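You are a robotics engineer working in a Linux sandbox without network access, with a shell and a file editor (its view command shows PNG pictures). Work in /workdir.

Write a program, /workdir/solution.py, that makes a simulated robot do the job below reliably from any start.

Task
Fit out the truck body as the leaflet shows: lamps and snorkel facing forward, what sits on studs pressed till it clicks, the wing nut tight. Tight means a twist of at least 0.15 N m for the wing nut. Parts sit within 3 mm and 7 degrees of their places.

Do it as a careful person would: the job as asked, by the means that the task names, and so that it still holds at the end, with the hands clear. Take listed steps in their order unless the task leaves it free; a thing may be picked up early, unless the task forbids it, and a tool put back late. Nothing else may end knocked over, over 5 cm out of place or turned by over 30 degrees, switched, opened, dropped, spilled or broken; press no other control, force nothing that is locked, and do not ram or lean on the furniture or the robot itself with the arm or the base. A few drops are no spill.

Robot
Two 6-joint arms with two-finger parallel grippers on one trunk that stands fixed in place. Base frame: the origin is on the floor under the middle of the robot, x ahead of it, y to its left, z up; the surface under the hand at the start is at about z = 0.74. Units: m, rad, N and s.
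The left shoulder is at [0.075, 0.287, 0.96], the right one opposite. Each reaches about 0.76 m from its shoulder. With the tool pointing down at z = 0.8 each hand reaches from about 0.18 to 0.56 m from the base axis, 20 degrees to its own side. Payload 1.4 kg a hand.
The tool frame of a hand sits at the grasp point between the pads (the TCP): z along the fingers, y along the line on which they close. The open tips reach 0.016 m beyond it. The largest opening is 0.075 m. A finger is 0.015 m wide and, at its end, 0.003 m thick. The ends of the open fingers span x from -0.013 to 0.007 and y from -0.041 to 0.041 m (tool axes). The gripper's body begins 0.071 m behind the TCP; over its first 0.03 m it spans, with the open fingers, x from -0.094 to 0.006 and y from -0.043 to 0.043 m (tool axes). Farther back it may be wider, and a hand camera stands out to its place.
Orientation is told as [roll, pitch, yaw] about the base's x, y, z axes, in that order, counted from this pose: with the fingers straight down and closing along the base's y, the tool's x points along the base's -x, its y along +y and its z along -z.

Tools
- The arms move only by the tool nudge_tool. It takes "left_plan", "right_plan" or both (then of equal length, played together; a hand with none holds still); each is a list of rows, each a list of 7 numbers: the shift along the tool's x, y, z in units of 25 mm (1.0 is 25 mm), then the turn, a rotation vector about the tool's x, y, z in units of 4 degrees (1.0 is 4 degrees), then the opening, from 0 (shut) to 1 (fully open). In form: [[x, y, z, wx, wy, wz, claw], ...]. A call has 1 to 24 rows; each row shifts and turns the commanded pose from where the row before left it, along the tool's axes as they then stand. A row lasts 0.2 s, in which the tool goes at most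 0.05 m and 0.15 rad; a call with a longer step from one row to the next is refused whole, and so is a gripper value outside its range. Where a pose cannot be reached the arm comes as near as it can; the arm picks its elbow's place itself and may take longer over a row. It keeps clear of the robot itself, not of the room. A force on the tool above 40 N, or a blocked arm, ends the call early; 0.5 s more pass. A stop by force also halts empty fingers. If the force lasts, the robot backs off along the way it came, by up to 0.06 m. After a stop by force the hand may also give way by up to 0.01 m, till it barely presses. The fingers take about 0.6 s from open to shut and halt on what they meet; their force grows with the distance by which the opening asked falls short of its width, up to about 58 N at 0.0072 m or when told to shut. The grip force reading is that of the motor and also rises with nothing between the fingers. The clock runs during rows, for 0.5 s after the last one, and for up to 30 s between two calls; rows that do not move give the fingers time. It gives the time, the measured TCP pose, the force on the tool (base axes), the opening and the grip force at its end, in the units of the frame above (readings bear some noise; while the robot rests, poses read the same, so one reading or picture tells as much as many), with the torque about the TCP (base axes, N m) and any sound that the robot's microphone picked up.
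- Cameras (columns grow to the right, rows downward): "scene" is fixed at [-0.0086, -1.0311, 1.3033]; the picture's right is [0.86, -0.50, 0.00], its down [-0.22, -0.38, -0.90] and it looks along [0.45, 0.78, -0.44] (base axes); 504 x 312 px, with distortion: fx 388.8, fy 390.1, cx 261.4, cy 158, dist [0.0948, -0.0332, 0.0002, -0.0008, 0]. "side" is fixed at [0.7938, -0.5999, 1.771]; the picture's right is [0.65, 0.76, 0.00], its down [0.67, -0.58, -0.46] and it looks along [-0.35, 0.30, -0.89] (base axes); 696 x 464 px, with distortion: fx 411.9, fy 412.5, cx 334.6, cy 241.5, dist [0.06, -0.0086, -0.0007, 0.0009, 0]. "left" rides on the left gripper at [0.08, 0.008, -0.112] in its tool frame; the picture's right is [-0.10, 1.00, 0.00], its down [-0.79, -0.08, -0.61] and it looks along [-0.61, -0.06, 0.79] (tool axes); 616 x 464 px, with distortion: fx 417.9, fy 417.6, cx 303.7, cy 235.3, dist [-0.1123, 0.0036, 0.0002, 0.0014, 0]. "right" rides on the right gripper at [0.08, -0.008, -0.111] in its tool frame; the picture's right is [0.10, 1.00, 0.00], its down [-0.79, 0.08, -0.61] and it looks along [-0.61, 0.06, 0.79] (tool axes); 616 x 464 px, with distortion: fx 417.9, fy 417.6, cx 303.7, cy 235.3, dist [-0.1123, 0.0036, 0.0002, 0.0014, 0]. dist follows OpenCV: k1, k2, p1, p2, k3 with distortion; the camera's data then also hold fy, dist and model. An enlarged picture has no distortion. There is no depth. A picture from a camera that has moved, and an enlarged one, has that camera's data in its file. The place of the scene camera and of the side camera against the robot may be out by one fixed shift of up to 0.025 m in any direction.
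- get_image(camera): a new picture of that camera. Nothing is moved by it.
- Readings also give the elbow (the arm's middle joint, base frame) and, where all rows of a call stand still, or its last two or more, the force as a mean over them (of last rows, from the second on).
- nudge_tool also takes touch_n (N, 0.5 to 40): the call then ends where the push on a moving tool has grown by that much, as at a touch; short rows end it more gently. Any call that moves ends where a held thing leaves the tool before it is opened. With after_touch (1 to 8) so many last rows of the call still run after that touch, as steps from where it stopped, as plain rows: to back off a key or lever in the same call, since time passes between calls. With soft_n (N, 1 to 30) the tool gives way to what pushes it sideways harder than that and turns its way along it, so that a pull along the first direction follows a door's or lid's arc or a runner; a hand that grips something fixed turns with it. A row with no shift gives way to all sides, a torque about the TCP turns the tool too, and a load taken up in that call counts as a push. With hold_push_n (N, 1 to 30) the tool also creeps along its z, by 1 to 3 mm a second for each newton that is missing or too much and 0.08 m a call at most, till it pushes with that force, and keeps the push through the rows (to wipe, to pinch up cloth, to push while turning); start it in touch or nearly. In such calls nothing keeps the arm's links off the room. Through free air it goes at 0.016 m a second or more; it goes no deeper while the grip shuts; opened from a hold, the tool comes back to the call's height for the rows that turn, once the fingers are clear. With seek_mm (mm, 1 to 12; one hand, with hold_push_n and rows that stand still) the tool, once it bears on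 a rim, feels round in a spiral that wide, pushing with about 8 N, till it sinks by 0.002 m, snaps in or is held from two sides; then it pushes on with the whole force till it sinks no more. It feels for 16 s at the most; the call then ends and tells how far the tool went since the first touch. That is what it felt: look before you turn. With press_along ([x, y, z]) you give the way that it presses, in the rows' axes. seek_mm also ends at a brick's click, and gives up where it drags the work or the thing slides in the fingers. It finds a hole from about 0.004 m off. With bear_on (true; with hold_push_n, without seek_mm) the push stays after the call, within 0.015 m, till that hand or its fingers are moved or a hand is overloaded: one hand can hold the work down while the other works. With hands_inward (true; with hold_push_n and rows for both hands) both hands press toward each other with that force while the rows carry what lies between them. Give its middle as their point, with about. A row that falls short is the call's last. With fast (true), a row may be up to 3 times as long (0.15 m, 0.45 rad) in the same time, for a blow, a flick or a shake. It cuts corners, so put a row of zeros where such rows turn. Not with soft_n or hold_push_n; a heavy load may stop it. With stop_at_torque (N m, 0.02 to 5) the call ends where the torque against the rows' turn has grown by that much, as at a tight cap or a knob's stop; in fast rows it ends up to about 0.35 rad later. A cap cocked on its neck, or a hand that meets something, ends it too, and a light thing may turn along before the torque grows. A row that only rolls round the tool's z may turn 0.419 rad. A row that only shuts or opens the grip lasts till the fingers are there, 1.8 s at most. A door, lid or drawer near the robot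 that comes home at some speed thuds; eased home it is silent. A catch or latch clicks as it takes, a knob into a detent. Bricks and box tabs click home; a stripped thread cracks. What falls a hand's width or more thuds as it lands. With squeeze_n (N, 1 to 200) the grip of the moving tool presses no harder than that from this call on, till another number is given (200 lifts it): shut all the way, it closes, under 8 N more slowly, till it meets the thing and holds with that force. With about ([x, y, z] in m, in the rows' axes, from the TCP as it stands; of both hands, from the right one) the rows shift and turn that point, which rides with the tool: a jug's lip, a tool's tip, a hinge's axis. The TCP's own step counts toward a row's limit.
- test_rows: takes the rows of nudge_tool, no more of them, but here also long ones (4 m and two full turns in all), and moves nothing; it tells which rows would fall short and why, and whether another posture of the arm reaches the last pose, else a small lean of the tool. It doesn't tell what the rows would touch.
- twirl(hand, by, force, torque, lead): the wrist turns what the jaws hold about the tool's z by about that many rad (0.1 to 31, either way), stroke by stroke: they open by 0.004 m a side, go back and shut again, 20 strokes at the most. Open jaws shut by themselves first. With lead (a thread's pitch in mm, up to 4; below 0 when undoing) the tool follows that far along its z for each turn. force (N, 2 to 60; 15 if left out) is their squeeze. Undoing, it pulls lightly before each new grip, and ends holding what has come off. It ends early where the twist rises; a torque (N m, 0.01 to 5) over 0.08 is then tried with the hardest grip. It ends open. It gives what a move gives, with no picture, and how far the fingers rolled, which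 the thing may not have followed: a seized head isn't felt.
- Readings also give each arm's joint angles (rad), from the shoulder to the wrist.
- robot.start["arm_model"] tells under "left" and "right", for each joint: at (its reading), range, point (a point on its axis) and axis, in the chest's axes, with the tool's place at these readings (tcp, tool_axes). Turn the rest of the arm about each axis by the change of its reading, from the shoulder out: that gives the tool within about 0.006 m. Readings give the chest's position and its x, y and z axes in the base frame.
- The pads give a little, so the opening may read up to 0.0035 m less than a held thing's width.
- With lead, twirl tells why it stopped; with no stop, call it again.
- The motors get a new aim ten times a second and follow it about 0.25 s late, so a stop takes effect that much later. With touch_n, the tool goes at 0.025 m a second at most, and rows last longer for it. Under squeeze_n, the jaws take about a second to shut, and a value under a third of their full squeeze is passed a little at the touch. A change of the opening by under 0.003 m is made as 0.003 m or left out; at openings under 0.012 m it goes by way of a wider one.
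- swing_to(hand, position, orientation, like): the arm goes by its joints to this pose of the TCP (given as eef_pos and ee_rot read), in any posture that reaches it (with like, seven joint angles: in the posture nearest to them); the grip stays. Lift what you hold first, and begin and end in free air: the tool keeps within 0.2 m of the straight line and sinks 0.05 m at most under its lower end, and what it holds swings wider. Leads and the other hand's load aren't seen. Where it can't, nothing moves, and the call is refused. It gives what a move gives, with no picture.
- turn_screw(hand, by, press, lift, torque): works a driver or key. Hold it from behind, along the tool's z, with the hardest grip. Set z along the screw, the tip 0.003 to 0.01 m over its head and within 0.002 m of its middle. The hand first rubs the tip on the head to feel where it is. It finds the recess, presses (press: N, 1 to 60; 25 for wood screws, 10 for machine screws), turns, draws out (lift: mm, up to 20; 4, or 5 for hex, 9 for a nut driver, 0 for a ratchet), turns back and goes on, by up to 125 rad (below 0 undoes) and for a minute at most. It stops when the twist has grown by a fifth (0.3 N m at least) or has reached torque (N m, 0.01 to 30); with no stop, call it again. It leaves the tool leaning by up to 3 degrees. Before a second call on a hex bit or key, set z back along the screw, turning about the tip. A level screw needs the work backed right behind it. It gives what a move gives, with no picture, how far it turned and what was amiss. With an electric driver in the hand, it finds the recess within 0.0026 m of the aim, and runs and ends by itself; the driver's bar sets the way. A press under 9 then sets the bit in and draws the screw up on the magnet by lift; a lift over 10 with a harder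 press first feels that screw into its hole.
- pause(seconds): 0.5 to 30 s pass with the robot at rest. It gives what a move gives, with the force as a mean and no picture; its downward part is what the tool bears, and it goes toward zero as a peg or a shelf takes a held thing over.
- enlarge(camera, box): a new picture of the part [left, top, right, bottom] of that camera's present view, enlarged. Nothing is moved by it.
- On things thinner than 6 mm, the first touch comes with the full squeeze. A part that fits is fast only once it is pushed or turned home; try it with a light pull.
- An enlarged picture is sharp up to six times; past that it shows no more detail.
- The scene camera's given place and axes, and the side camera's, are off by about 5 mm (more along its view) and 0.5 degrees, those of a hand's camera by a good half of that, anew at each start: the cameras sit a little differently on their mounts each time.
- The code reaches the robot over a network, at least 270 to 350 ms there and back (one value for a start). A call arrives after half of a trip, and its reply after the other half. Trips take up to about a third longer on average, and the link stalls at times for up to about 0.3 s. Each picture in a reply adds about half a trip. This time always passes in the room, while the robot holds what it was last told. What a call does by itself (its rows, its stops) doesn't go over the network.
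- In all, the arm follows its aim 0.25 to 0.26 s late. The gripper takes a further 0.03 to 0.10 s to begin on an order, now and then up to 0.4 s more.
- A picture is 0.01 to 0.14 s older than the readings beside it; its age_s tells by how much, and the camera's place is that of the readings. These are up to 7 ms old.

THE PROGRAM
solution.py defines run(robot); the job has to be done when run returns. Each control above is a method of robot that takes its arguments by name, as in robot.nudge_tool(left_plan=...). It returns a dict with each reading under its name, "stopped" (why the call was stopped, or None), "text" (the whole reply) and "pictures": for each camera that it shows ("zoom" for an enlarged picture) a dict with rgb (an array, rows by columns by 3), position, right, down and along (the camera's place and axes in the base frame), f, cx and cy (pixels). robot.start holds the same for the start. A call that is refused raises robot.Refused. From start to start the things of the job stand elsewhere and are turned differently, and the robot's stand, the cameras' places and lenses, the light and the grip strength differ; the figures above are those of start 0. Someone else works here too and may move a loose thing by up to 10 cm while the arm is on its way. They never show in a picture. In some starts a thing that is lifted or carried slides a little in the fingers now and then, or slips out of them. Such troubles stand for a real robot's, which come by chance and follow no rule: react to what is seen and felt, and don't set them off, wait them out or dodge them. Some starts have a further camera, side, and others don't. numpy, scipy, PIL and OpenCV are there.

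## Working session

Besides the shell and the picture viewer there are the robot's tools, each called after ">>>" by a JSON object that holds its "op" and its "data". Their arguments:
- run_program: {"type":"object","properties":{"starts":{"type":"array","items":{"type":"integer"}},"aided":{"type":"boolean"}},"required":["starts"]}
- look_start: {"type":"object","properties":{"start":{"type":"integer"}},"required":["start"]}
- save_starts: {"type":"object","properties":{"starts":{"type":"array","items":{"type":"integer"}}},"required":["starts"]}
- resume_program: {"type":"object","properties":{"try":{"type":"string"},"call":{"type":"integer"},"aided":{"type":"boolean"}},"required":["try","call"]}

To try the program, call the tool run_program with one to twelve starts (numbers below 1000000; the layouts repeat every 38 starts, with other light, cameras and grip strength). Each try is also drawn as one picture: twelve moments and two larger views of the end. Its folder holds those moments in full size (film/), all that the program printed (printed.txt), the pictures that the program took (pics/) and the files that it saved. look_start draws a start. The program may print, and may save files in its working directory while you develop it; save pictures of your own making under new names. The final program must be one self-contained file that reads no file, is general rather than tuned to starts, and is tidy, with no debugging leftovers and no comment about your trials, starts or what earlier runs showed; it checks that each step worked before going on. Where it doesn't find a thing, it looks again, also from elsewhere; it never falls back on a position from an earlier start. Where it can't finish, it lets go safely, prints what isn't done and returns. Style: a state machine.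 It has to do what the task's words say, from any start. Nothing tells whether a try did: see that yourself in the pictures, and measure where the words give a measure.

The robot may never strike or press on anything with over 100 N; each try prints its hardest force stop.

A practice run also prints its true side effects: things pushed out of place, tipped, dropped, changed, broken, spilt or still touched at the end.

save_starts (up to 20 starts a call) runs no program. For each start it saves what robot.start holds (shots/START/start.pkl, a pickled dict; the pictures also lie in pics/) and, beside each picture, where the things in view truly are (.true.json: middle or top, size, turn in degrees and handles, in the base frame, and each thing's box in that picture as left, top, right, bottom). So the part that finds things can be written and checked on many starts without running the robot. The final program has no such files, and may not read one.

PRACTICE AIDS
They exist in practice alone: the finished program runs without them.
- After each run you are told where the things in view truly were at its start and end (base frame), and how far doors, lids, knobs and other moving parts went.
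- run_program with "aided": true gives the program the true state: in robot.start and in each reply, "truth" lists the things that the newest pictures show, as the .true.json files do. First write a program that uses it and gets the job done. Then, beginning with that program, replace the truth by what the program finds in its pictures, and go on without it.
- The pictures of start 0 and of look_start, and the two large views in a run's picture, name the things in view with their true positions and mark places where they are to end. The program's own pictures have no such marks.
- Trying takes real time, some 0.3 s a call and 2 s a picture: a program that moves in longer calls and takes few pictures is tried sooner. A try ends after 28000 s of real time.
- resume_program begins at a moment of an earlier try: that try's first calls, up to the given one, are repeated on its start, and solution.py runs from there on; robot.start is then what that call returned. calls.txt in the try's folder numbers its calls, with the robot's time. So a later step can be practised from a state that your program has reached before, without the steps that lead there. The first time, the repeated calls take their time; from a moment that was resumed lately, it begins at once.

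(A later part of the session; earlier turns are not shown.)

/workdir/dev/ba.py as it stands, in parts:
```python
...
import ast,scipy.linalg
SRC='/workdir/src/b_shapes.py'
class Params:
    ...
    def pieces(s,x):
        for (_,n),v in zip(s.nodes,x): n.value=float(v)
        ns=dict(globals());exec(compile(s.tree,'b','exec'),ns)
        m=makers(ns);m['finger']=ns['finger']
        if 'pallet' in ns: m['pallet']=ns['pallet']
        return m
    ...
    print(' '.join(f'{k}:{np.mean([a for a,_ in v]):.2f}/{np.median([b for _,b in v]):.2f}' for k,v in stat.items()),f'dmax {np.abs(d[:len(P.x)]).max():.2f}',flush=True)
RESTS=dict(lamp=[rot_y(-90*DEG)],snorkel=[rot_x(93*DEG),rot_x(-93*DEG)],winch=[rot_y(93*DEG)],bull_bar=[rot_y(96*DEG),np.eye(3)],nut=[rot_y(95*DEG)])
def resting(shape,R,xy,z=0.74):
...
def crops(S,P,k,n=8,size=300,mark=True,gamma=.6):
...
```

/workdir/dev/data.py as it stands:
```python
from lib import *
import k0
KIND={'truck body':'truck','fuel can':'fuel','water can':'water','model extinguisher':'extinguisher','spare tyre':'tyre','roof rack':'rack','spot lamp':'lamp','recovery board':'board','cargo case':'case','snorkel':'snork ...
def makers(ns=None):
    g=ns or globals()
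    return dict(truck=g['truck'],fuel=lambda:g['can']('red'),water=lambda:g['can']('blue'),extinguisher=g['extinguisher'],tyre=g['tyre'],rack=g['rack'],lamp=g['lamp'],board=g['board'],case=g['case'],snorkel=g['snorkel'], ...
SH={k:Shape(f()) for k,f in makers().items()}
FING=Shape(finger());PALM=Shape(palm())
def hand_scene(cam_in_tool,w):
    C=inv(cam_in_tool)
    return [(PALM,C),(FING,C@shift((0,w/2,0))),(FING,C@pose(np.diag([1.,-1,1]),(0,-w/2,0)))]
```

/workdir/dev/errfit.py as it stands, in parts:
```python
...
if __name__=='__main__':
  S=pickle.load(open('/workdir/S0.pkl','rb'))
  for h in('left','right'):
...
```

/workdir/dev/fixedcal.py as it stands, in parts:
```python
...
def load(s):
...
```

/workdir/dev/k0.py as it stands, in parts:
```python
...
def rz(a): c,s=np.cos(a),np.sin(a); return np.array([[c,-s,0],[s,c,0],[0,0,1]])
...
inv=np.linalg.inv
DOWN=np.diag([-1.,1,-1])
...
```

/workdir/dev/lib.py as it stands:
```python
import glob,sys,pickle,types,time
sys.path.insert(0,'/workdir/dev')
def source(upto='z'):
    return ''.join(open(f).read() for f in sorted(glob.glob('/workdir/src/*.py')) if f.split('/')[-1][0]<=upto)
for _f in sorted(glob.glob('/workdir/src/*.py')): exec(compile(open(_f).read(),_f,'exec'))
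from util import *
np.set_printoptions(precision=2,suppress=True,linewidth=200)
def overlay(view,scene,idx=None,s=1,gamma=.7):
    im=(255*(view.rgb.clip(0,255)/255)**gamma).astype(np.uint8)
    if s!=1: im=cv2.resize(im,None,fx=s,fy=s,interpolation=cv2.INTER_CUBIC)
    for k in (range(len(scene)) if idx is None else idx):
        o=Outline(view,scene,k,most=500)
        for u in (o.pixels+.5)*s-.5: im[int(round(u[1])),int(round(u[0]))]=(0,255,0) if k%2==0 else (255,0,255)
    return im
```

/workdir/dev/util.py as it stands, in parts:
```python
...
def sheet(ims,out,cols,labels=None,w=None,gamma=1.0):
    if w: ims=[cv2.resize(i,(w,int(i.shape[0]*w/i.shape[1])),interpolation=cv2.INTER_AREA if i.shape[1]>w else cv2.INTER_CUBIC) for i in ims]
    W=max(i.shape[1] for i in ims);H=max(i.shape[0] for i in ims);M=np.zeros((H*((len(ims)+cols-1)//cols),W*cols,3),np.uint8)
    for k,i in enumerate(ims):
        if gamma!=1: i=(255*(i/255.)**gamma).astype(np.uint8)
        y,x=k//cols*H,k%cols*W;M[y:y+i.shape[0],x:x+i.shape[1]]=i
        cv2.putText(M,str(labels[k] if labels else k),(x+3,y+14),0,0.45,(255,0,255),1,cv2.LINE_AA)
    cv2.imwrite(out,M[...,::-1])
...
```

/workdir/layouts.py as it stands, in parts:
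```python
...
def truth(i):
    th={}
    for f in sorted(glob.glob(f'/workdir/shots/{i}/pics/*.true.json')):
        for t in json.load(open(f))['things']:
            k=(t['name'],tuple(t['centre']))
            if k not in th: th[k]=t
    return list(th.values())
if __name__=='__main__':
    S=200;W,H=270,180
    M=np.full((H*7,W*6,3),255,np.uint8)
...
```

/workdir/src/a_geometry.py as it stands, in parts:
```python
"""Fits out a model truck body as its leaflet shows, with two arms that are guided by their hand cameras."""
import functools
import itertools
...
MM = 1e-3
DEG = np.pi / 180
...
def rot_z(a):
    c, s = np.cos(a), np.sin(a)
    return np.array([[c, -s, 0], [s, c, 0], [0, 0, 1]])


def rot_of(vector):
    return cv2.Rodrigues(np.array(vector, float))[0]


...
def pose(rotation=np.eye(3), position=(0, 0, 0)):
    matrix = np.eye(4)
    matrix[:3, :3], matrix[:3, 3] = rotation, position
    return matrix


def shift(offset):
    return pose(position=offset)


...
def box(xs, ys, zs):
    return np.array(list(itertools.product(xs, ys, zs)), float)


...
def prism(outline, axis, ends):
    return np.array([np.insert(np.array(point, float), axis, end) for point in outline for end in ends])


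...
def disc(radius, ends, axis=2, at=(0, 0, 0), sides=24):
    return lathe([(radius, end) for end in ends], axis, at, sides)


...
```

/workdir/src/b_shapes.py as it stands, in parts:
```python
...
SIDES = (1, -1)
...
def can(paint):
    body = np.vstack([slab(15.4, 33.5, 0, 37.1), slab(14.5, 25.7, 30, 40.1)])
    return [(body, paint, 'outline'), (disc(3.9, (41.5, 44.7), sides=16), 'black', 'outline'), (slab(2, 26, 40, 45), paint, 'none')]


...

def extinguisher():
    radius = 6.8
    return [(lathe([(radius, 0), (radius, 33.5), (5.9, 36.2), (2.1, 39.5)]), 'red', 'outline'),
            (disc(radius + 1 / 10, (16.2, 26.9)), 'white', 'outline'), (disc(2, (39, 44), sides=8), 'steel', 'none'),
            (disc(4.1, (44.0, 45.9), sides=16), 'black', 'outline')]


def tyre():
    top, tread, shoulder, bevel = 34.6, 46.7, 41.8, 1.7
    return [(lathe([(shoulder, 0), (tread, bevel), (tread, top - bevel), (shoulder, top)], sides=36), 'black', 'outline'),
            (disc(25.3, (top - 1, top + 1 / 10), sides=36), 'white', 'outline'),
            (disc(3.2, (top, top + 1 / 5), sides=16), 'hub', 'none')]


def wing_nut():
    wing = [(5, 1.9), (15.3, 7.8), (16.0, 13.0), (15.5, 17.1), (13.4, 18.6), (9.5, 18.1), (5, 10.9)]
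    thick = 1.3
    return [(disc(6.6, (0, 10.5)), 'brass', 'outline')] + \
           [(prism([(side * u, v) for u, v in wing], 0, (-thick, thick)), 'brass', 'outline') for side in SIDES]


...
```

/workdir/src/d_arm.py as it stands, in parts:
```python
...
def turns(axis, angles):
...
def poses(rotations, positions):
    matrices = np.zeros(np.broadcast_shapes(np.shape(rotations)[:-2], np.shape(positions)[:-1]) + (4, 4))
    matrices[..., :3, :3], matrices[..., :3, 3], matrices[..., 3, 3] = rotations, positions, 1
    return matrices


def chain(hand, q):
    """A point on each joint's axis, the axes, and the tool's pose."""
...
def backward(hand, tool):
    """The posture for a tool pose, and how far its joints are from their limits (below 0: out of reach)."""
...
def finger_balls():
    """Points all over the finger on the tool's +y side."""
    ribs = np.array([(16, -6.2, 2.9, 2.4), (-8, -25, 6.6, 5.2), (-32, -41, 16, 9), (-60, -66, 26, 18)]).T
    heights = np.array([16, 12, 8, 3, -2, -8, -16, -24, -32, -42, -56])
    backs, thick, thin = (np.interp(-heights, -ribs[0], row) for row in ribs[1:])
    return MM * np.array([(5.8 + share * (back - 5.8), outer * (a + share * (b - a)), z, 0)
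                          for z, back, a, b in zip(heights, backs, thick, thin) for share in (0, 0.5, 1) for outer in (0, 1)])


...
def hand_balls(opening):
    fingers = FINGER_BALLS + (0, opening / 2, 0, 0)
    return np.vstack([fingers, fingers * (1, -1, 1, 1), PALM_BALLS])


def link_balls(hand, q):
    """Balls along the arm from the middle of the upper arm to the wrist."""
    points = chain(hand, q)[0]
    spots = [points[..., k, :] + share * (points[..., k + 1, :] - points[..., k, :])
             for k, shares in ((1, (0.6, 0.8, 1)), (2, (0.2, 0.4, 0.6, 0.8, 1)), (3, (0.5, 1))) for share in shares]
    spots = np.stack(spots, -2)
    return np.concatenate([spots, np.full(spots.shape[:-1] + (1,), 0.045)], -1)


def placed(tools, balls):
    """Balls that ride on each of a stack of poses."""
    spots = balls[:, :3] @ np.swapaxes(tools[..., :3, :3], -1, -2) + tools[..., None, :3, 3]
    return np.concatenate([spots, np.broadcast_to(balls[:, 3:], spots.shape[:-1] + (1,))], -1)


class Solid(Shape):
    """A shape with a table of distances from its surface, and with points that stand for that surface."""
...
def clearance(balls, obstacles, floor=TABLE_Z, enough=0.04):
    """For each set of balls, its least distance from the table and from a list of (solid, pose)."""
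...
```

View /workdir/tmp/a.png

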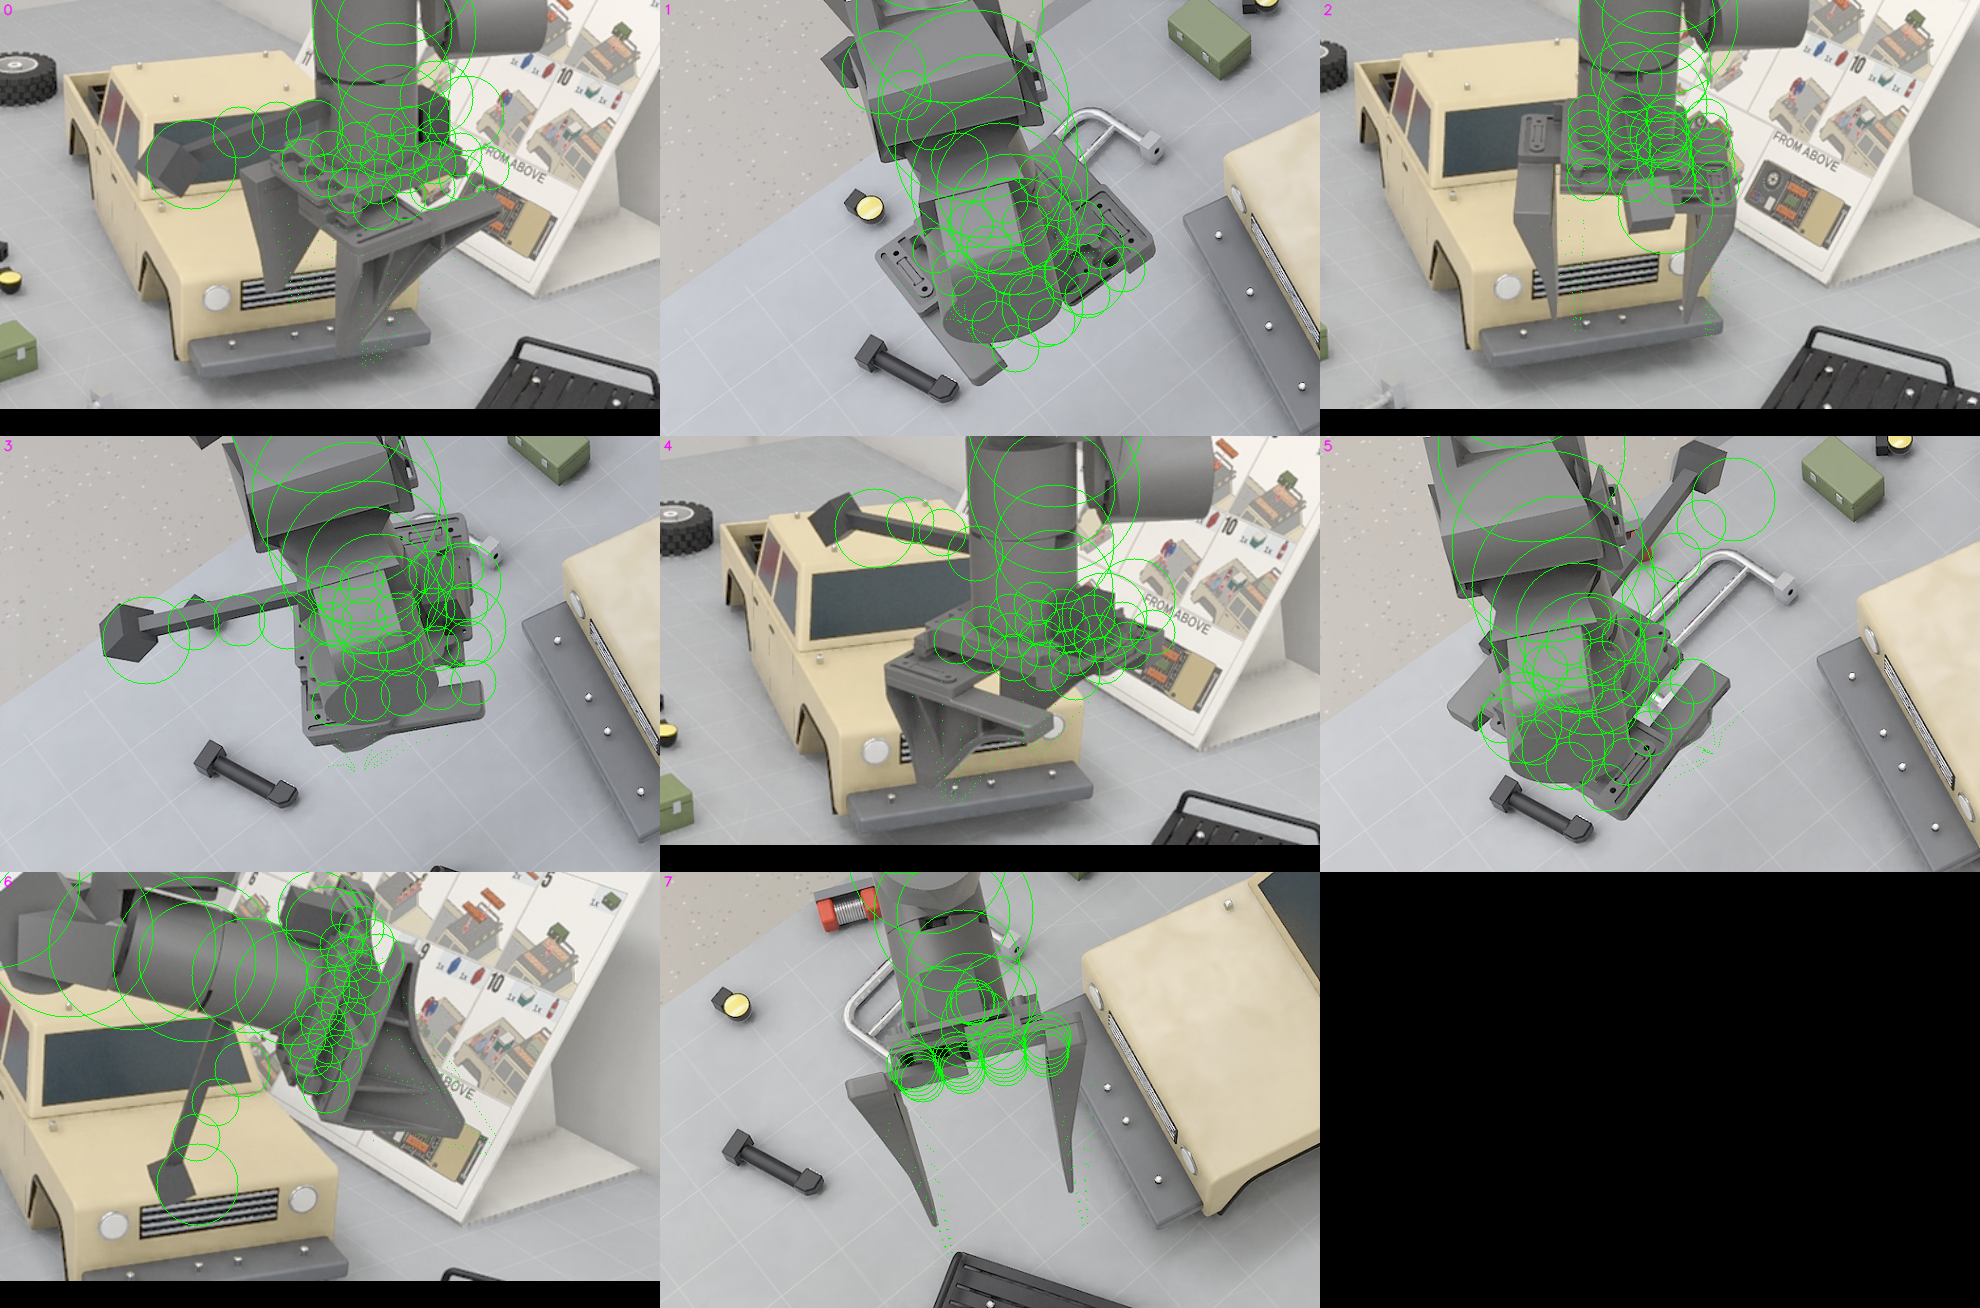

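```bash
cd /workdir; export OMP_NUM_THREADS=1 OPENBLAS_NUM_THREADS=1; python - <<'E'
p='/workdir/src/d_arm.py';s=open(p).read()
s=s.replace("""(-32, -41, 16, 9), (-60, -66, 26, 18)]).T
    heights = np.array([16, 12, 8, 3, -2, -8, -16, -24, -32, -42, -56])""","""(-32, -41, 16, 9), (-52, -64, 24, 14), (-62, -94, 26, 16)]).T
    heights = np.array([16, 12, 8, 3, -2, -8, -16, -24, -32, -42, -52, -62, -74])""")
s=s.replace("""    points = chain(hand, q)[0]
""","""    points, axes, _ = chain(hand, q)
""").replace("spots = np.stack(spots, -2)\n","spots = np.stack(spots + [points[..., 4, :] - 0.035 * axes[..., 4, :]], -2)\n").replace("0.045)], -1)","0.042)], -1)")
open(p,'w').write(s)
E
cd dev; python - <<'E'
from ba import *
S=pickle.load(open('/workdir/S0.pkl','rb'));P=Params();ims=[];lab=[]
for a,n in(('winch',3),('bull_bar',3),('snorkel',2),('nut',2),('board',2),('cooler',1),('case',1),('fuel',2),('extinguisher',2)):
    k=[t['kind'] for t in S['things']].index(a);c=crops(S,P,k,n,330,mark=False,gamma=.6);ims+=c;lab+=[a]*len(c)
sheet(ims,'/workdir/tmp/a.png',6,lab)
E
ls /workdir/pics /workdir/tmp | head -50
```

```text
/workdir/pics:

/workdir/tmp:
a.png
b.png
b_shapes_v0.py
c.png
```

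View /workdir/tmp/a.png

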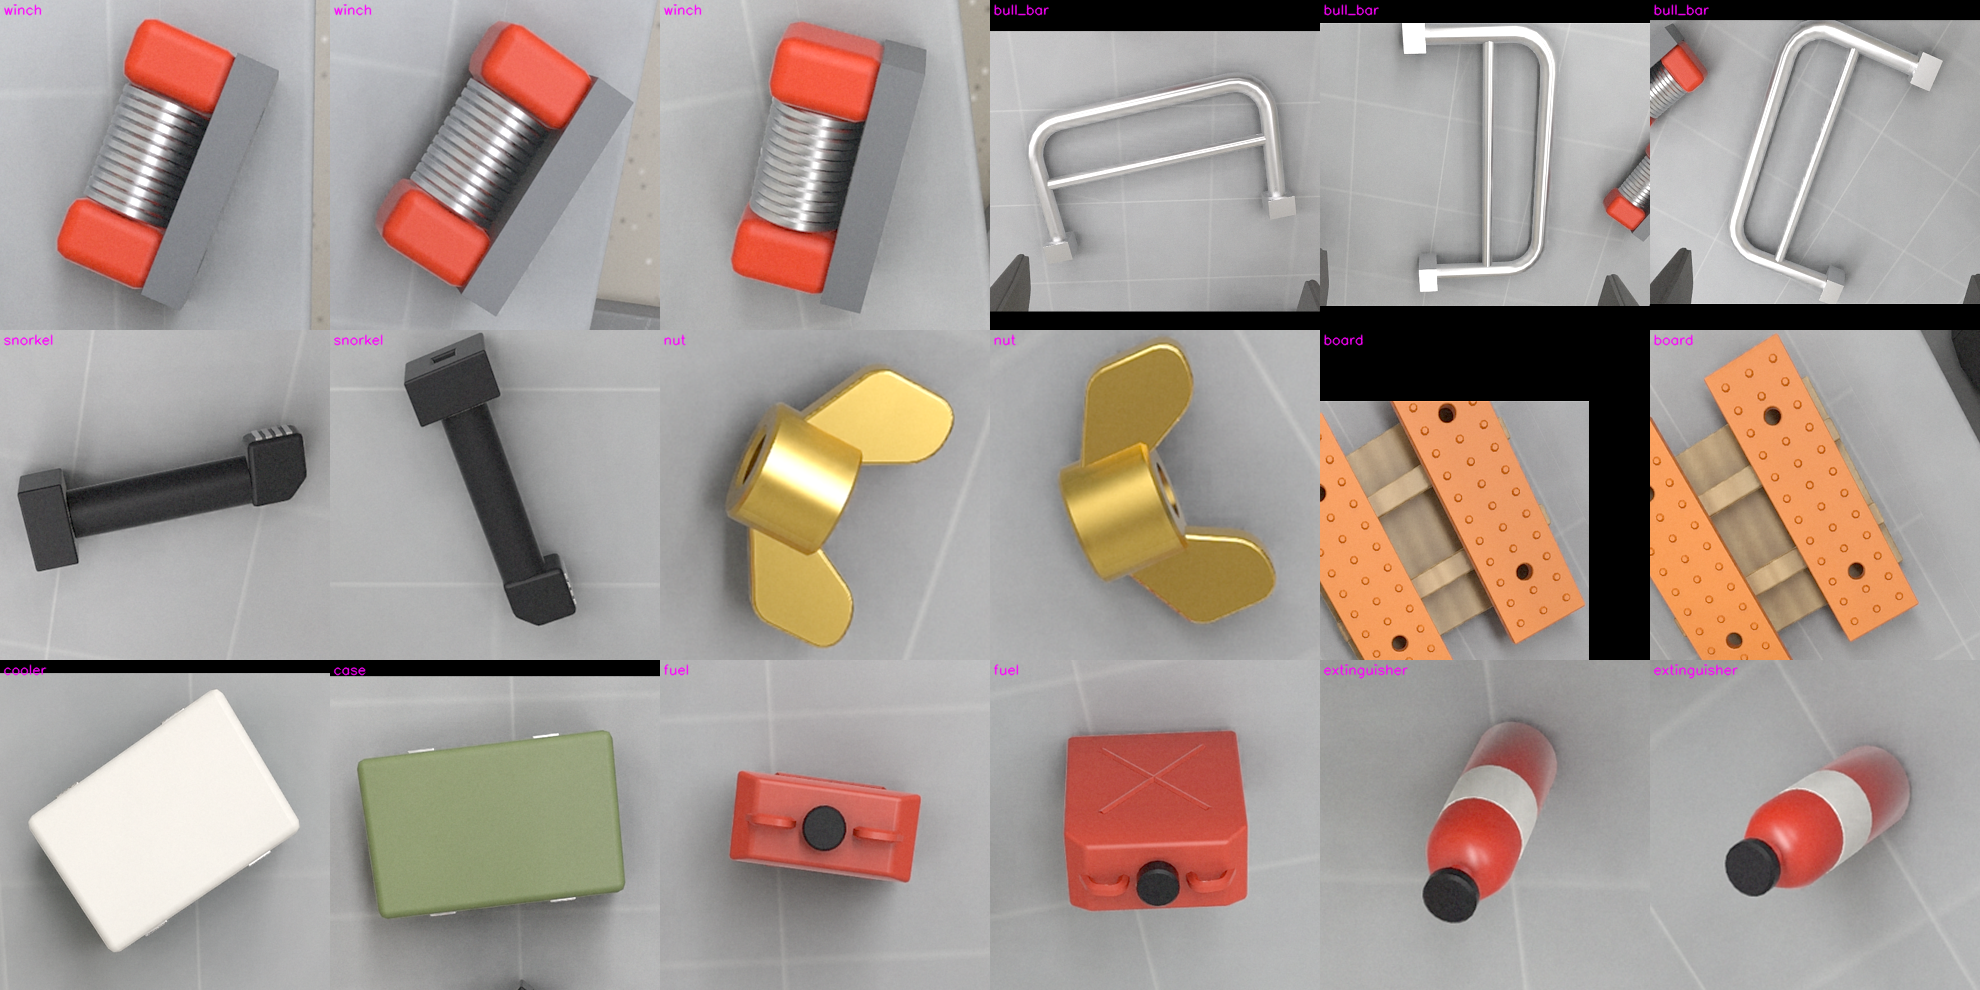

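```bash
cd /workdir; export OMP_NUM_THREADS=1 OPENBLAS_NUM_THREADS=1; python - <<'E'
p='/workdir/src/b_shapes.py';s=open(p).read()
a=s.index('def tyre():');b=s.index('def wing_nut')
s=s[:a]+'''def ring(inner, outer, ends, count=12):
    """The sectors of a thick-walled tube."""
    angles = np.linspace(0, 2 * np.pi / count, 3)
    outline = np.vstack([outer * np.c_[np.cos(angles), np.sin(angles)], inner * np.c_[np.cos(angles), np.sin(angles)][::2]])
    return [prism(outline, 2, ends) @ rot_z(k * angles[-1]) for k in range(count)]


def tyre():
    top, tread, rim, hub, web = 34.0, 45.5, 25.3, 7.6, 13
    return [(corners, 'black', 'outline') for corners in ring(rim, tread, (0, top), 16)] + \\
           [(corners, 'white', 'outline') for corners in ring(23, rim, (web, top), 16)] + \\
           [(disc(rim, (0, web)), 'white', 'none'), (disc(hub, (web, top)), 'white', 'outline'),
            (disc(3.1, (top, top + 1 / 5), sides=16), 'hub', 'outline')]


'''+s[b:]
s+='''

def stand():
    """The robot's own table, mast and shoulders."""
    return [(box((-90, 165), (-437, 437), (700, 865)), 'black', 'none'), (disc(45, (860, 1500), at=(-10, 0, 0), sides=8), 'black', 'none')] + \\
           [(disc(55, (860, 1010), at=(65, side * 300, 0), sides=8), 'black', 'none') for side in SIDES]
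'''
open(p,'w').write(s)
E
cat > src/e_parts.py <<'E'


# ---------------------------------------------------------------- the parts: how each can be held, and where it belongs

@dataclasses.dataclass
class Kind:
    """What is known of a kind of thing beforehand. Lengths are in mm, in the thing's own axes."""
    pieces: object
    pinches: tuple = ()     # (point, closing axis, width, how far the fingertips may reach past the point)
    folds: int = 1          # it is the same again after this part of a turn about its z
    pegs: tuple = ((0, 0),)  # where studs, or the walls of a holder, first meet it
    entry: float = 6        # how high over its seat they do so
    clicks: bool = True

    @functools.cached_property
    def solid(self):
        return Solid(self.pieces())

    @functools.cached_property
    def twins(self):
        return poses(turns(2, np.arange(self.folds) * 2 * np.pi / self.folds), np.zeros(3))

    @functools.cached_property
    def grasps(self):
        """Tool poses in the thing's axes with their widths, and what each costs for being shallow."""
        found = []
        for point, axis, width, depths in self.pinches:
            start = -Z if abs(axis[2]) < 0.5 else X
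            for angle, side, depth in itertools.product(np.arange(-180, 180, 7.5) * DEG, SIDES, depths):
                along = rot_of(axis * angle) @ start
                tool = pose(np.c_[np.cross(side * axis, along), side * axis, along], MM * (point + along * (depth - 16)))
                found.append((tool, width * MM, (max(depths) - depth) / max(depths)))
        tools, widths, costs = (np.array(column) for column in zip(*found))
        balls = np.array([placed(tool, hand_balls(width + 5 * MM)) for tool, width in zip(tools, widths)])
        free = clearance(balls, [(self.solid, np.eye(4))], -1) > 0.3 * MM
        return tools[free], widths[free], costs[free]


KINDS = {
    'truck': Kind(truck), 'pallet': Kind(pallet, folds=2), 'leaflet': Kind(leaflet), 'stand': Kind(stand),
    'rack': Kind(rack, (((-10.1, 0, 14.5), X, 36.2, (2,)), ((-5, 77.1, 28), Y, 5.4, (12, 8)), ((-5, -77.1, 28), Y, 5.4, (12, 8))),
                 pegs=((42, 48), (42, -48), (-42, 58), (-42, -58))),
    'lamp': Kind(lamp, (((2.5, 0, 18.6), Y, 20, (7, 5, 3)),)),
    'board': Kind(board, (((0, 0, 5), Y, 28, (3.5, 2, 0.5)),), 2, ((29, 0), (-29, 0))),
    'case': Kind(case, (((0, 0, 21), Y, 35, (10, 6)), ((0, 0, 21), X, 57, (10, 6))), 2, ((16, 0), (-16, 0))),
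    'snorkel': Kind(snorkel, (((0, 0, 30), X, 11.4, (7, 4)), ((0, 0, 30), Y, 11.4, (7, 4)), ((0, 0, 63), Y, 10.4, (10, 6)))),
    'winch': Kind(winch, (((0, 0, 18), Y, 46, (9, 5)), ((0, 0, 17), X, 18, (7, 5))), 2, ((0, 14), (0, -14))),
    'bull bar': Kind(bull_bar, (((0, 0, 72), X, 8, (10, 6)), ((0, 62, 28), Y, 8, (6, 3)), ((0, -62, 28), Y, 8, (6, 3))), 2, ((0, 62), (0, -62))),
    'water can': Kind(lambda: can('blue'), (((0, 0, 31), Y, 33.5, (8, 5)), ((0, 0, 33), X, 15.4, (8, 5))), 2, ((0, 17), (0, -17)), 14, False),
    'fuel can': Kind(lambda: can('red'), (((0, 0, 31), Y, 33.5, (8, 5)), ((0, 0, 33), X, 15.4, (8, 5))), 2, ((0, 17), (0, -17)), 14, False),
    'cooler': Kind(cooler, (((0, 0, 28), Y, 50.5, (10, 6)), ((0, 0, 28), X, 35, (10, 6))), 2, ((0, 14), (0, -14))),
    'extinguisher': Kind(extinguisher, (((0, 0, 28), Y, 13.6, (8, 5)),), 24, entry=14, clicks=False),
    'tyre': Kind(tyre, (((0, 0, 29), Y, 15.2, (6, 4)), ((0, 34.5, 27), Y, 23.5, (7, 4))), 24, entry=42, clicks=False),
    'nut': Kind(wing_nut, (((0, 0, 14), Y, 32, (6, 4, 2)),), 2, entry=8, clicks=False),
}

# in the leaflet's order: the kind, what it goes on, and where (mm)
JOB = [('rack', 'truck', (-19.0, 0, 148.6))] + [('lamp', 'rack', (60.3, y, 11.4)) for y in (57.3, 19.1, -19.1, -57.3)] + \
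      [('board', 'rack', (-10.1, y, 11.4)) for y in (47.2, -47.2)] + \
      [('case', 'rack', (-10.1, 0, 11.4)), ('snorkel', 'truck', (95.7, -79.8, 85.9)), ('winch', 'truck', (226.1, 0, 35.3)),
       ('bull bar', 'truck', (226.1, 0, 35.3)), ('water can', 'truck', (-187.0, -52.1, 62.7)), ('fuel can', 'truck', (-209.0, -52.1, 62.7)),
       ('cooler', 'truck', (-113.0, -49.9, 62.7)), ('extinguisher', 'truck', (-158.0, -52.0, 62.7)),
       ('tyre', 'truck', (-157.0, 38.3, 62.7)), ('nut', 'truck', (-157.0, 38.3, 96.7))]
E
sed -i 's/^import functools/import dataclasses\nimport functools/' src/a_geometry.py
cat > dev/reach.py <<'E'
from data import *
sys.path.insert(0,'/workdir')
from layouts import truth
def seatpose(j): 
    k,par,p=JOB[j];T=shift(np.array(p)*MM)
    return shift(np.array(JOB[0][2])*MM)@T if par=='rack' else T
FREE=[]
for j,(k,par,p) in enumerate(JOB):
    K=KINDS[k];G,W,C=K.grasps;obs=[(KINDS['truck'].solid,np.eye(4))]+[(KINDS[JOB[i][0]].solid,seatpose(i)) for i in range(j)]
    T=(seatpose(j)@K.twins[:,None]@G).reshape(-1,4,4);w=np.tile(W,K.folds)
    c=clearance(np.array([placed(t,hand_balls(x+.005)) for t,x in zip(T,w)]),obs,0)
    tilt=np.degrees(np.arccos(-T[:,2,2].clip(-1,1)));ok=(c>.0006)&(tilt<61)
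    FREE.append((T[ok],tilt[ok],w[ok]))
def mintilt(TT,j,m=.1):
    T,tilt,w=FREE[j];best=99
    for h in HANDS:
        A=TT@T;B=A.copy();B[:,2,3]+=KINDS[JOB[j][0]].entry*MM+.015
        ok=(backward(h,A)[1]>m)&(backward(h,B)[1]>m)
        if ok.any(): best=min(best,tilt[ok].min())
    return best
if __name__=='__main__':
  print([len(f[0]) for f in FREE]);print(' '*22+' '.join(f'{k[:4]:>4}' for k,_,_ in JOB))
  rows=[]
  for i in range(38):
    t=[t for t in truth(i) if t['name']=='truck body'][0];TT=pose(rot_z(t['yaw']*DEG),(*t['centre'][:2],.74))
    rows.append((t['centre'][0],f"{i:2d} {t['centre'][0]:.2f} {t['centre'][1]:5.2f} {t['yaw']:5.0f}  "+' '.join(f'{mintilt(TT,j):4.0f}'.replace('99',' -') for j in range(17))))
  print('\n'.join(r for _,r in sorted(rows)))
E
cd dev; time python reach.py
```

```text
[136, 89, 94, 94, 89, 80, 80, 250, 100, 72, 212, 194, 74, 46, 540, 644, 120]
                      rack lamp lamp lamp lamp boar boar case snor winc bull wate fuel cool exti tyre  nut
 2 0.41 -0.04   -89     0    8    8    0    0   23    0   15    0    0    0    0    0    8    0    0    0
19 0.41 -0.04   -91     0    8    8    0    0   23    0   15    0    0    0    0    0    8    0    0    0
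26 0.42 -0.17   -91     0    0    0    0    0    0    0    0    0    0    0    0    0    0    0    0    8
36 0.42 -0.08   -91     0    0    0    0    0   15    0    8    0    0    0    0    0    0    0    0    0
13 0.44 -0.14   -90     0    8    0    0    0    0    0    0    0    0    0    0    0    0    0    8   15
14 0.47 -0.25   -87     0    -    0    0    0    8    0    0    0    0    0    0    0    0    0    0    0
32 0.47 -0.15   -88     0   38    0    0    0   15    0    0    0    0    0    0    0    0    0   23   23
 1 0.47 -0.15   -90     0   23    0    0    0   15    0    0    0    0    0    0    0    0    0   23   30
17 0.47 -0.20   -90     0    -    0    0    0    8    0    0    0    0    0    0    0    0    0   23   38
35 0.47 -0.05   -90     8   23    8    8    0   23   15   23    0    0    0    0    0   23    0    0    0
 9 0.49 -0.04   -84     8   60   23    8    0    -   15   15    0    0    0    0    0   30    0    0    8
12 0.50 -0.17   -88     0    -    -    0    0    -    0    8    0    0    0    8    0    0    0   23   38
29 0.50 -0.23   -86     0    -    -    0    0    -    0    8    0    0    0    0    0    0    0   23   45
 5 0.51 -0.02    93     8   15   30   38   38    8    -   23   38    0    0   15    -   15   15    0    0
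 8 0.52  0.01   -87    15    -   38   15   15   38   15   30    0    0    0    0    0    0    0    8    0
 3 0.52 -0.15   -90     0    -   38    8    0    -    0   15    0    0    0    8    0    8    0   30   38
23 0.52 -0.10   -90     8    -   30    8    0    -    8   23    0    0    0    0    0   30    0   23   30
31 0.52 -0.04   -93    15   45   23   15   15    -   23   30    0    0    0    0    0    0    0   23   38
37 0.53 -0.11   -91     8    -   30    8    0    -    8   23    0    0    0    0    0   30    0   30   38
30 0.53 -0.20   -96     0    -   30    0    0    -    0   15    0    0    0   15    8    0    0   30    -
22 0.53 -0.14   -91     0    -   38    8    0    -    0   23    0    0    0    8    0   30    0   30   45
15 0.53 -0.03    98     0   15   30   45   60   15    -   30   38    0    0   23    -    -   23    0    0
24 0.54 -0.21   -91     0    -    -    -    0    -    0   15    0    0    0   15   23    0    8   30    -
11 0.54 -0.14   -84     0    -    -    -    0    -    8   23    0    8    0    8    0    8    0   30   45
27 0.54 -0.20    86     0    0   15   30    -    0    -   15    -   30   15   23    -    -   15    0    0
28 0.55 -0.14   -82     0    -    -    -   60    -   15   23    0   23    0    8    8    8    0   30   45
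 0 0.56 -0.13  -104    15   38   23   15   15    -   23   38    0    0    0   23    -    -   23   45    -
 7 0.56 -0.01   -94    15    -   45   23   30    -   23   38    8    0    0    0    0    0    0   30    -
16 0.56 -0.10  -103    23   45   23   23   15    -   30   38    0    0    0   23    -    -   23   45    -
 4 0.57 -0.15   -90     8    -    -    -   15    -   15   30    0   15    0   15    8   38   23   45    -
10 0.57 -0.10   -90     8    -    -   38   15    -   15   38    0    0    0    0    0   30   15   38    -
18 0.57 -0.15   -90     8    -    -    -   15    -   15   30    0   15    0   15    8   38   23   45    -
 6 0.58  0.07    83    15   38    -    -    -    -    -   38    -    -    0   30   38   60   30    8   15
33 0.60 -0.11    94    23   38    -    -    -    -    -   38    -   23    0   38    -    -   38   15    -
25 0.62 -0.13   -88    30    -    -    -    -    -    -   38    0    -    8   23   15   52   30   45    -
21 0.62 -0.02    85    45   60    -    -    -   38    -   45    -    -   30   38    -    -   38   23   15
20 0.64 -0.12    72    38   52   60    -    -    -    -   45    -    -   52   30    -    -   30    0    0
34 0.67  0.04    87     -    -    -    -    -    -    -   60    -    -   38    -    -    -    -   30    -
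real	0m7.961s
user	0m7.466s
sys	0m0.477s
```

```bash
cd /workdir; export OMP_NUM_THREADS=1 OPENBLAS_NUM_THREADS=1; sed -e 's/S=200;W,H=270,180/S=240;W,H=330,205/' layouts.py > tmp/l2.py; python tmp/l2.py >/dev/null
```

```text
(no output)
```

View /workdir/tmp/a.png

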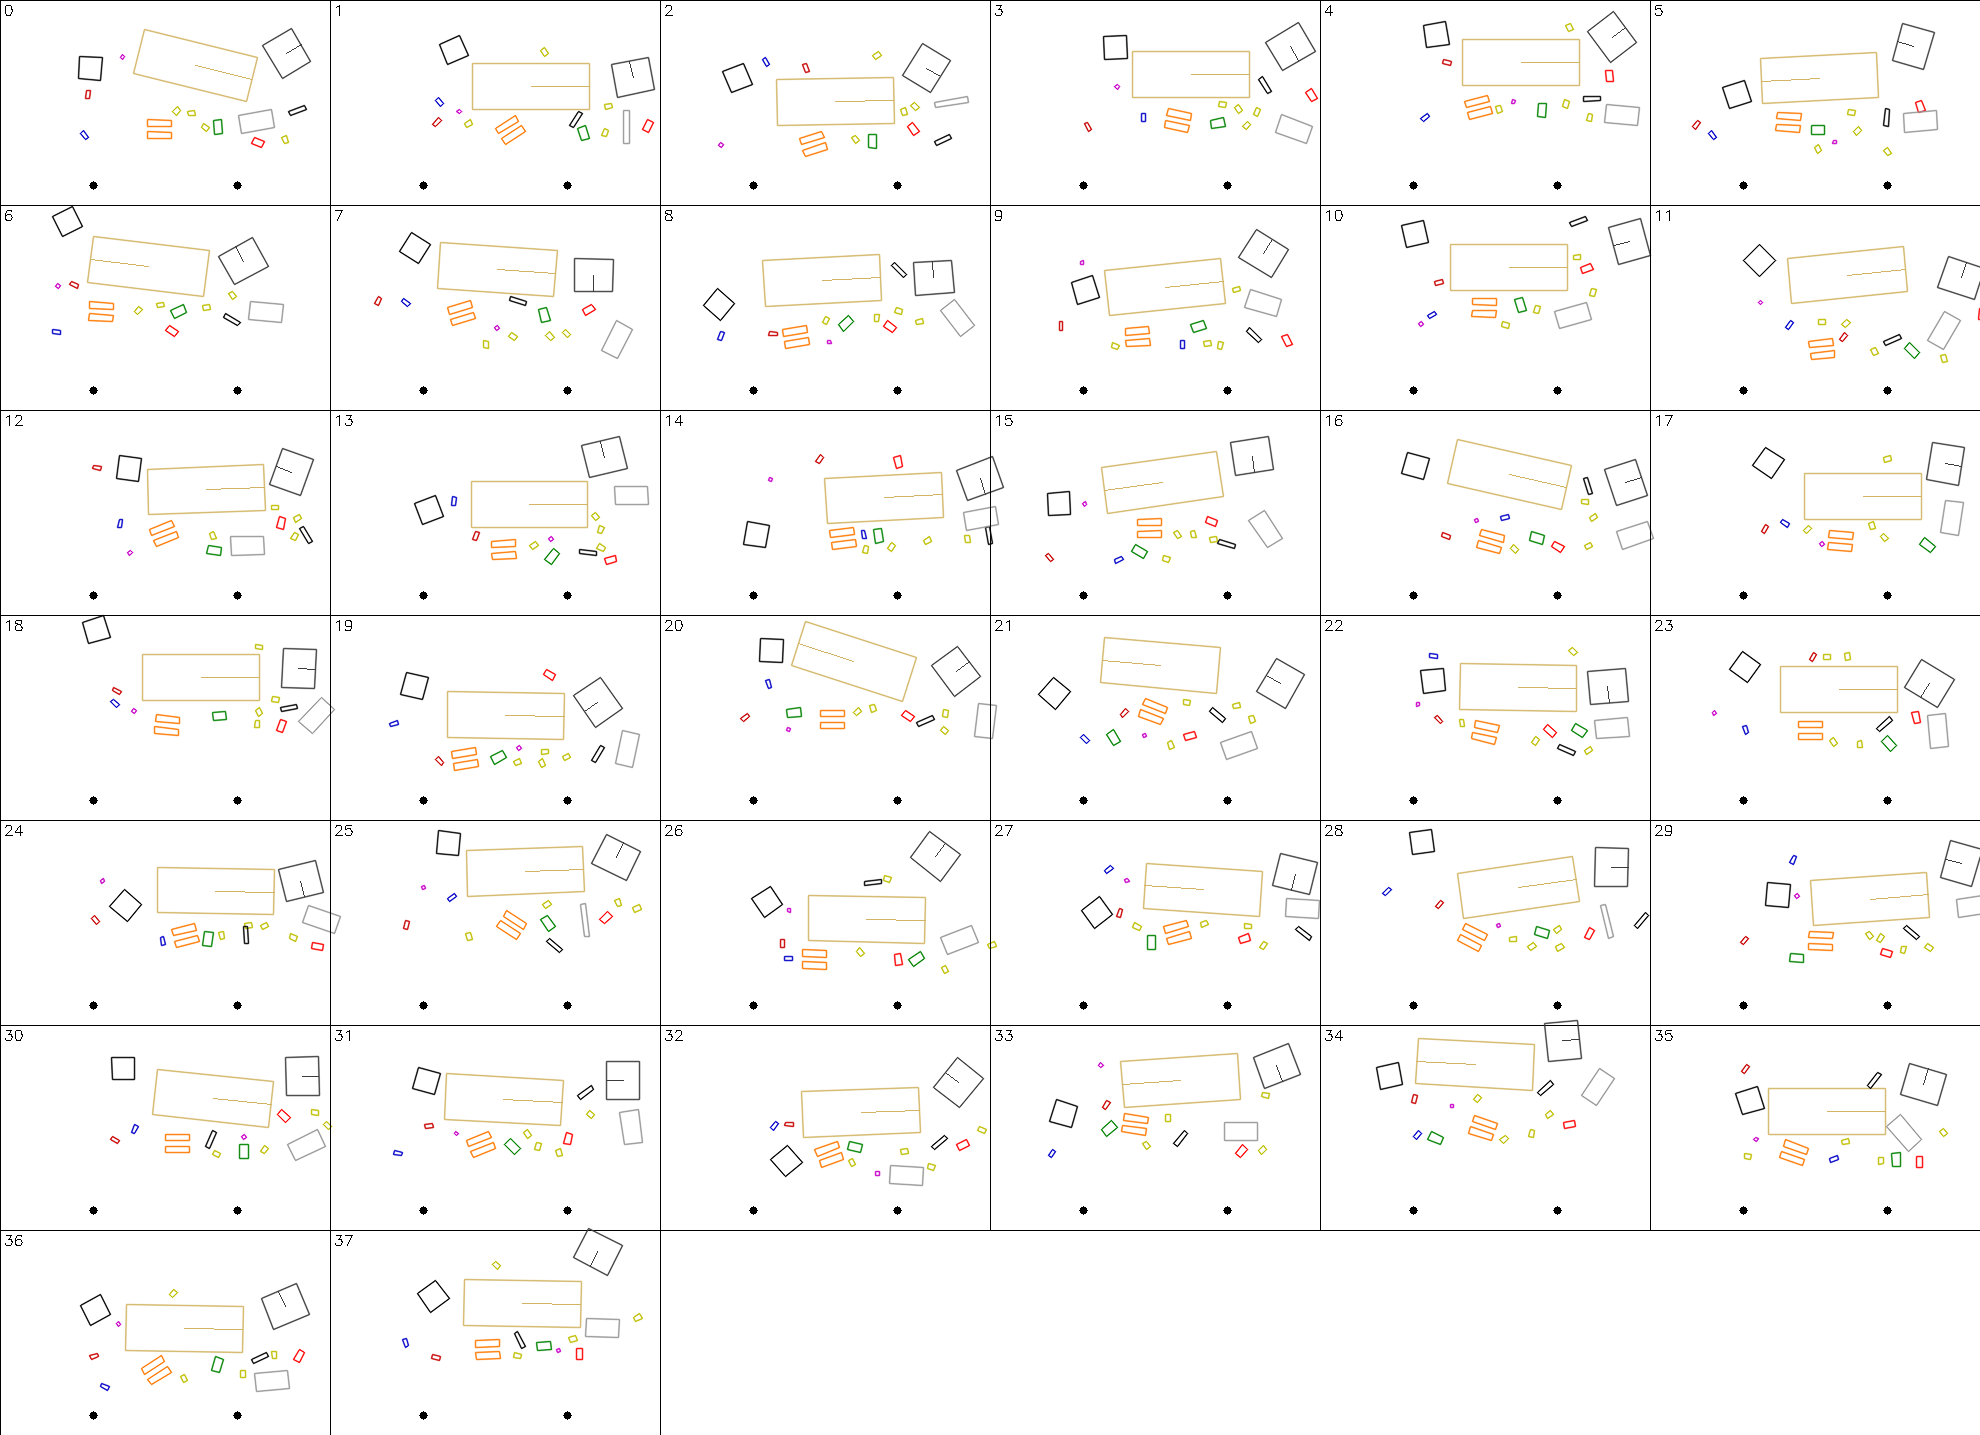

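```bash
cd /workdir; cat > dev/exp4.py <<'E'
import pickle
def run(robot):
    s=robot.start;h='left';out=open('log.txt','w')
    o=[0,0,-np.pi/2];T=pose(rz(o[2])@DOWN,[.225,.023,.82]);r=robot.swing_to(hand=h,position=list(T[:3,3]),orientation=o);cmd=[T]
    def go(Ts,**k):
        rows=[]
        for T in Ts:
            D=inv(cmd[0])@T;cmd[0]=T;rows.append([float(v) for v in[*(D[:3,3]/.025),*(Rot.from_matrix(D[:3,:3]).as_rotvec()/np.radians(4)),0]])
        r=robot.nudge_tool(left_plan=rows,**k);print(r['stopped'],r[h+'_eef_pos'],r[h+'_ee_rot'],r.get(h+'_mean force'),file=out);return r
    mv=lambda x,z:pose(p=[x,0,z])@T
    go([T]*4);zl=1
    for k in range(1,14):
        r=go([mv(0,-.04-.004*k)]*3)
        if k>2 and r[h+'_mean force'][2]>5: break
    z=-.04-.004*k+.013
    go([mv(0,z+.015)]*3);go([mv(0,z)]*3);robot.get_image(camera='left')
    for k in range(1,12):
        r=go([mv(.01*k,z)]*3)
        if r['stopped'] or abs(r[h+'_mean force'][0])>12: break
    robot.get_image(camera='left');go([mv(.01*k-.02,z+.03),mv(.01*k-.02,z+.07),mv(.01*k-.02,z+.11)]);robot.get_image(camera='left')
E
cat dev/k0.py dev/exp4.py > solution.py
```

```text
(no output)
```

>>> {"op": "run_program", "data": {"starts": [0]}}

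```text
start 0: the program ran to its end; ended at 37 s after 27 calls; force stops 0; side effects: none; picture: runs/014_start0/film.png
truly, at the start (base frame, m): truck body middle [0.56, -0.126, 0.818], turned -104.0 degrees; fuel can middle [0.44, 0.321, 0.763], turned -100.0 degrees; water can middle [0.27, 0.335, 0.763], turned -54.0 degrees; model extinguisher middle [0.596, 0.177, 0.763], turned -40.0 degrees; spare tyre middle [0.549, 0.311, 0.757], turned -94.0 degrees; roof rack middle [0.612, -0.508, 0.756], turned -59.0 degrees; spot lamp middle [0.303, -0.168, 0.747], turned -122.0 degrees; spot lamp middle [0.371, -0.049, 0.747], turned -43.0 degrees; spot lamp middle [0.251, -0.501, 0.747], turned -157.0 degrees; spot lamp middle [0.362, -0.111, 0.747], turned 95.0 degrees; recovery board middle [0.27, 0.024, 0.756], turned -92.0 degrees; recovery board middle [0.32, 0.022, 0.756], turned -92.0 degrees; cargo case middle [0.304, -0.221, 0.754], turned 5.0 degrees; snorkel middle [0.374, -0.552, 0.748], turned 111.0 degrees; winch middle [0.239, -0.387, 0.751], turned -24.0 degrees; bull bar middle [0.328, -0.382, 0.748], turned -170.0 degrees
truly, at the end (base frame, m): truck body middle [0.56, -0.126, 0.818], turned -104.0 degrees; fuel can middle [0.44, 0.321, 0.763], turned -100.0 degrees; water can middle [0.27, 0.335, 0.763], turned -54.0 degrees; model extinguisher middle [0.596, 0.177, 0.763], turned -40.0 degrees; spare tyre middle [0.549, 0.311, 0.757], turned -94.0 degrees; roof rack middle [0.612, -0.508, 0.756], turned -59.0 degrees; spot lamp middle [0.303, -0.168, 0.747], turned -122.0 degrees; spot lamp middle [0.371, -0.049, 0.747], turned -43.0 degrees; spot lamp middle [0.251, -0.501, 0.747], turned -157.0 degrees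; spot lamp middle [0.362, -0.111, 0.747], turned 95.0 degrees; recovery board middle [0.357, 0.022, 0.752], turned -91.0 degrees; recovery board middle [0.355, 0.023, 0.744], turned -90.0 degrees; cargo case middle [0.304, -0.221, 0.754], turned 5.0 degrees; snorkel middle [0.374, -0.552, 0.748], turned 111.0 degrees; winch middle [0.239, -0.387, 0.751], turned -24.0 degrees; bull bar middle [0.328, -0.382, 0.748], turned -170.0 degrees
```

```bash
cd /workdir; cat runs/014*/log.txt; ls runs/014*/pics; cd dev; python -c "
from util import *;import glob
sheet([cv2.imread(f)[...,::-1] for f in sorted(glob.glob('/workdir/runs/014*/pics/*left.png'))],'/workdir/tmp/a.png',4,w=490)"
```

```text
None [0.2248, 0.0224, 0.8235] [0.007, 0.001, -1.564] [-0.19, -0.33, 0.77]
None [0.2245, 0.022, 0.7813] [0.007, 0.005, -1.566] [-0.27, -0.54, 1.78]
None [0.2254, 0.0199, 0.7806] [0.01, -0.003, -1.565] [-0.7, 0.37, 1.78]
None [0.226, 0.0187, 0.7764] [0.012, -0.007, -1.566] [-0.57, 0.49, 2.0]
None [0.2261, 0.0184, 0.7726] [0.012, -0.009, -1.566] [-0.53, -0.23, 2.04]
None [0.226, 0.0182, 0.7684] [0.012, -0.007, -1.567] [-0.54, 0.28, 2.01]
None [0.2262, 0.0186, 0.7644] [0.012, -0.009, -1.567] [-0.39, -0.55, 2.32]
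None [0.2257, 0.0189, 0.76] [0.011, -0.003, -1.567] [-0.88, 0.2, 2.24]
None [0.2262, 0.018, 0.7583] [0.012, -0.007, -1.567] [-0.6, -0.27, 5.87]
None [0.2227, 0.026, 0.7675] [-0.004, 0.021, -1.567] [0.34, -2.05, -2.61]
None [0.2248, 0.0215, 0.7659] [0.007, 0.003, -1.567] [-0.16, -1.48, 0.83]
None [0.2333, 0.0254, 0.7658] [0.007, 0.003, -1.565] [-2.57, 3.19, 1.24]
None [0.244, 0.0235, 0.7648] [0.01, -0.003, -1.564] [-2.86, 3.89, 1.36]
None [0.2549, 0.0218, 0.7651] [0.016, -0.01, -1.564] [-2.74, 3.57, 1.27]
None [0.2648, 0.0227, 0.7654] [0.016, -0.012, -1.564] [-3.09, 3.89, 1.39]
None [0.2748, 0.0218, 0.7654] [0.017, -0.012, -1.564] [-3.72, 3.78, 0.97]
None [0.2856, 0.0229, 0.7658] [0.017, -0.01, -1.562] [-3.7, 3.97, 1.45]
None [0.2962, 0.0224, 0.7654] [0.017, -0.01, -1.564] [-3.31, 3.86, 1.16]
None [0.3051, 0.0216, 0.7655] [0.017, -0.01, -1.562] [-4.13, 4.22, 1.36]
None [0.3148, 0.0218, 0.7658] [0.019, -0.011, -1.562] [-3.92, 4.16, 1.26]
None [0.3261, 0.0226, 0.7659] [0.019, -0.011, -1.564] [-4.45, 3.8, 1.49]
None [0.3362, 0.0221, 0.7664] [0.019, -0.009, -1.564] [-4.36, 4.16, 1.14]
None [0.3222, 0.021, 0.8628] [0.018, -0.01, -1.58] None
000_left.json
000_left.png
000_right.json
000_right.png
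000_scene.json
000_scene.png
000_side.json
000_side.png
016_left.json
016_left.png
030_left.json
030_left.png
033_left.json
033_left.png
```

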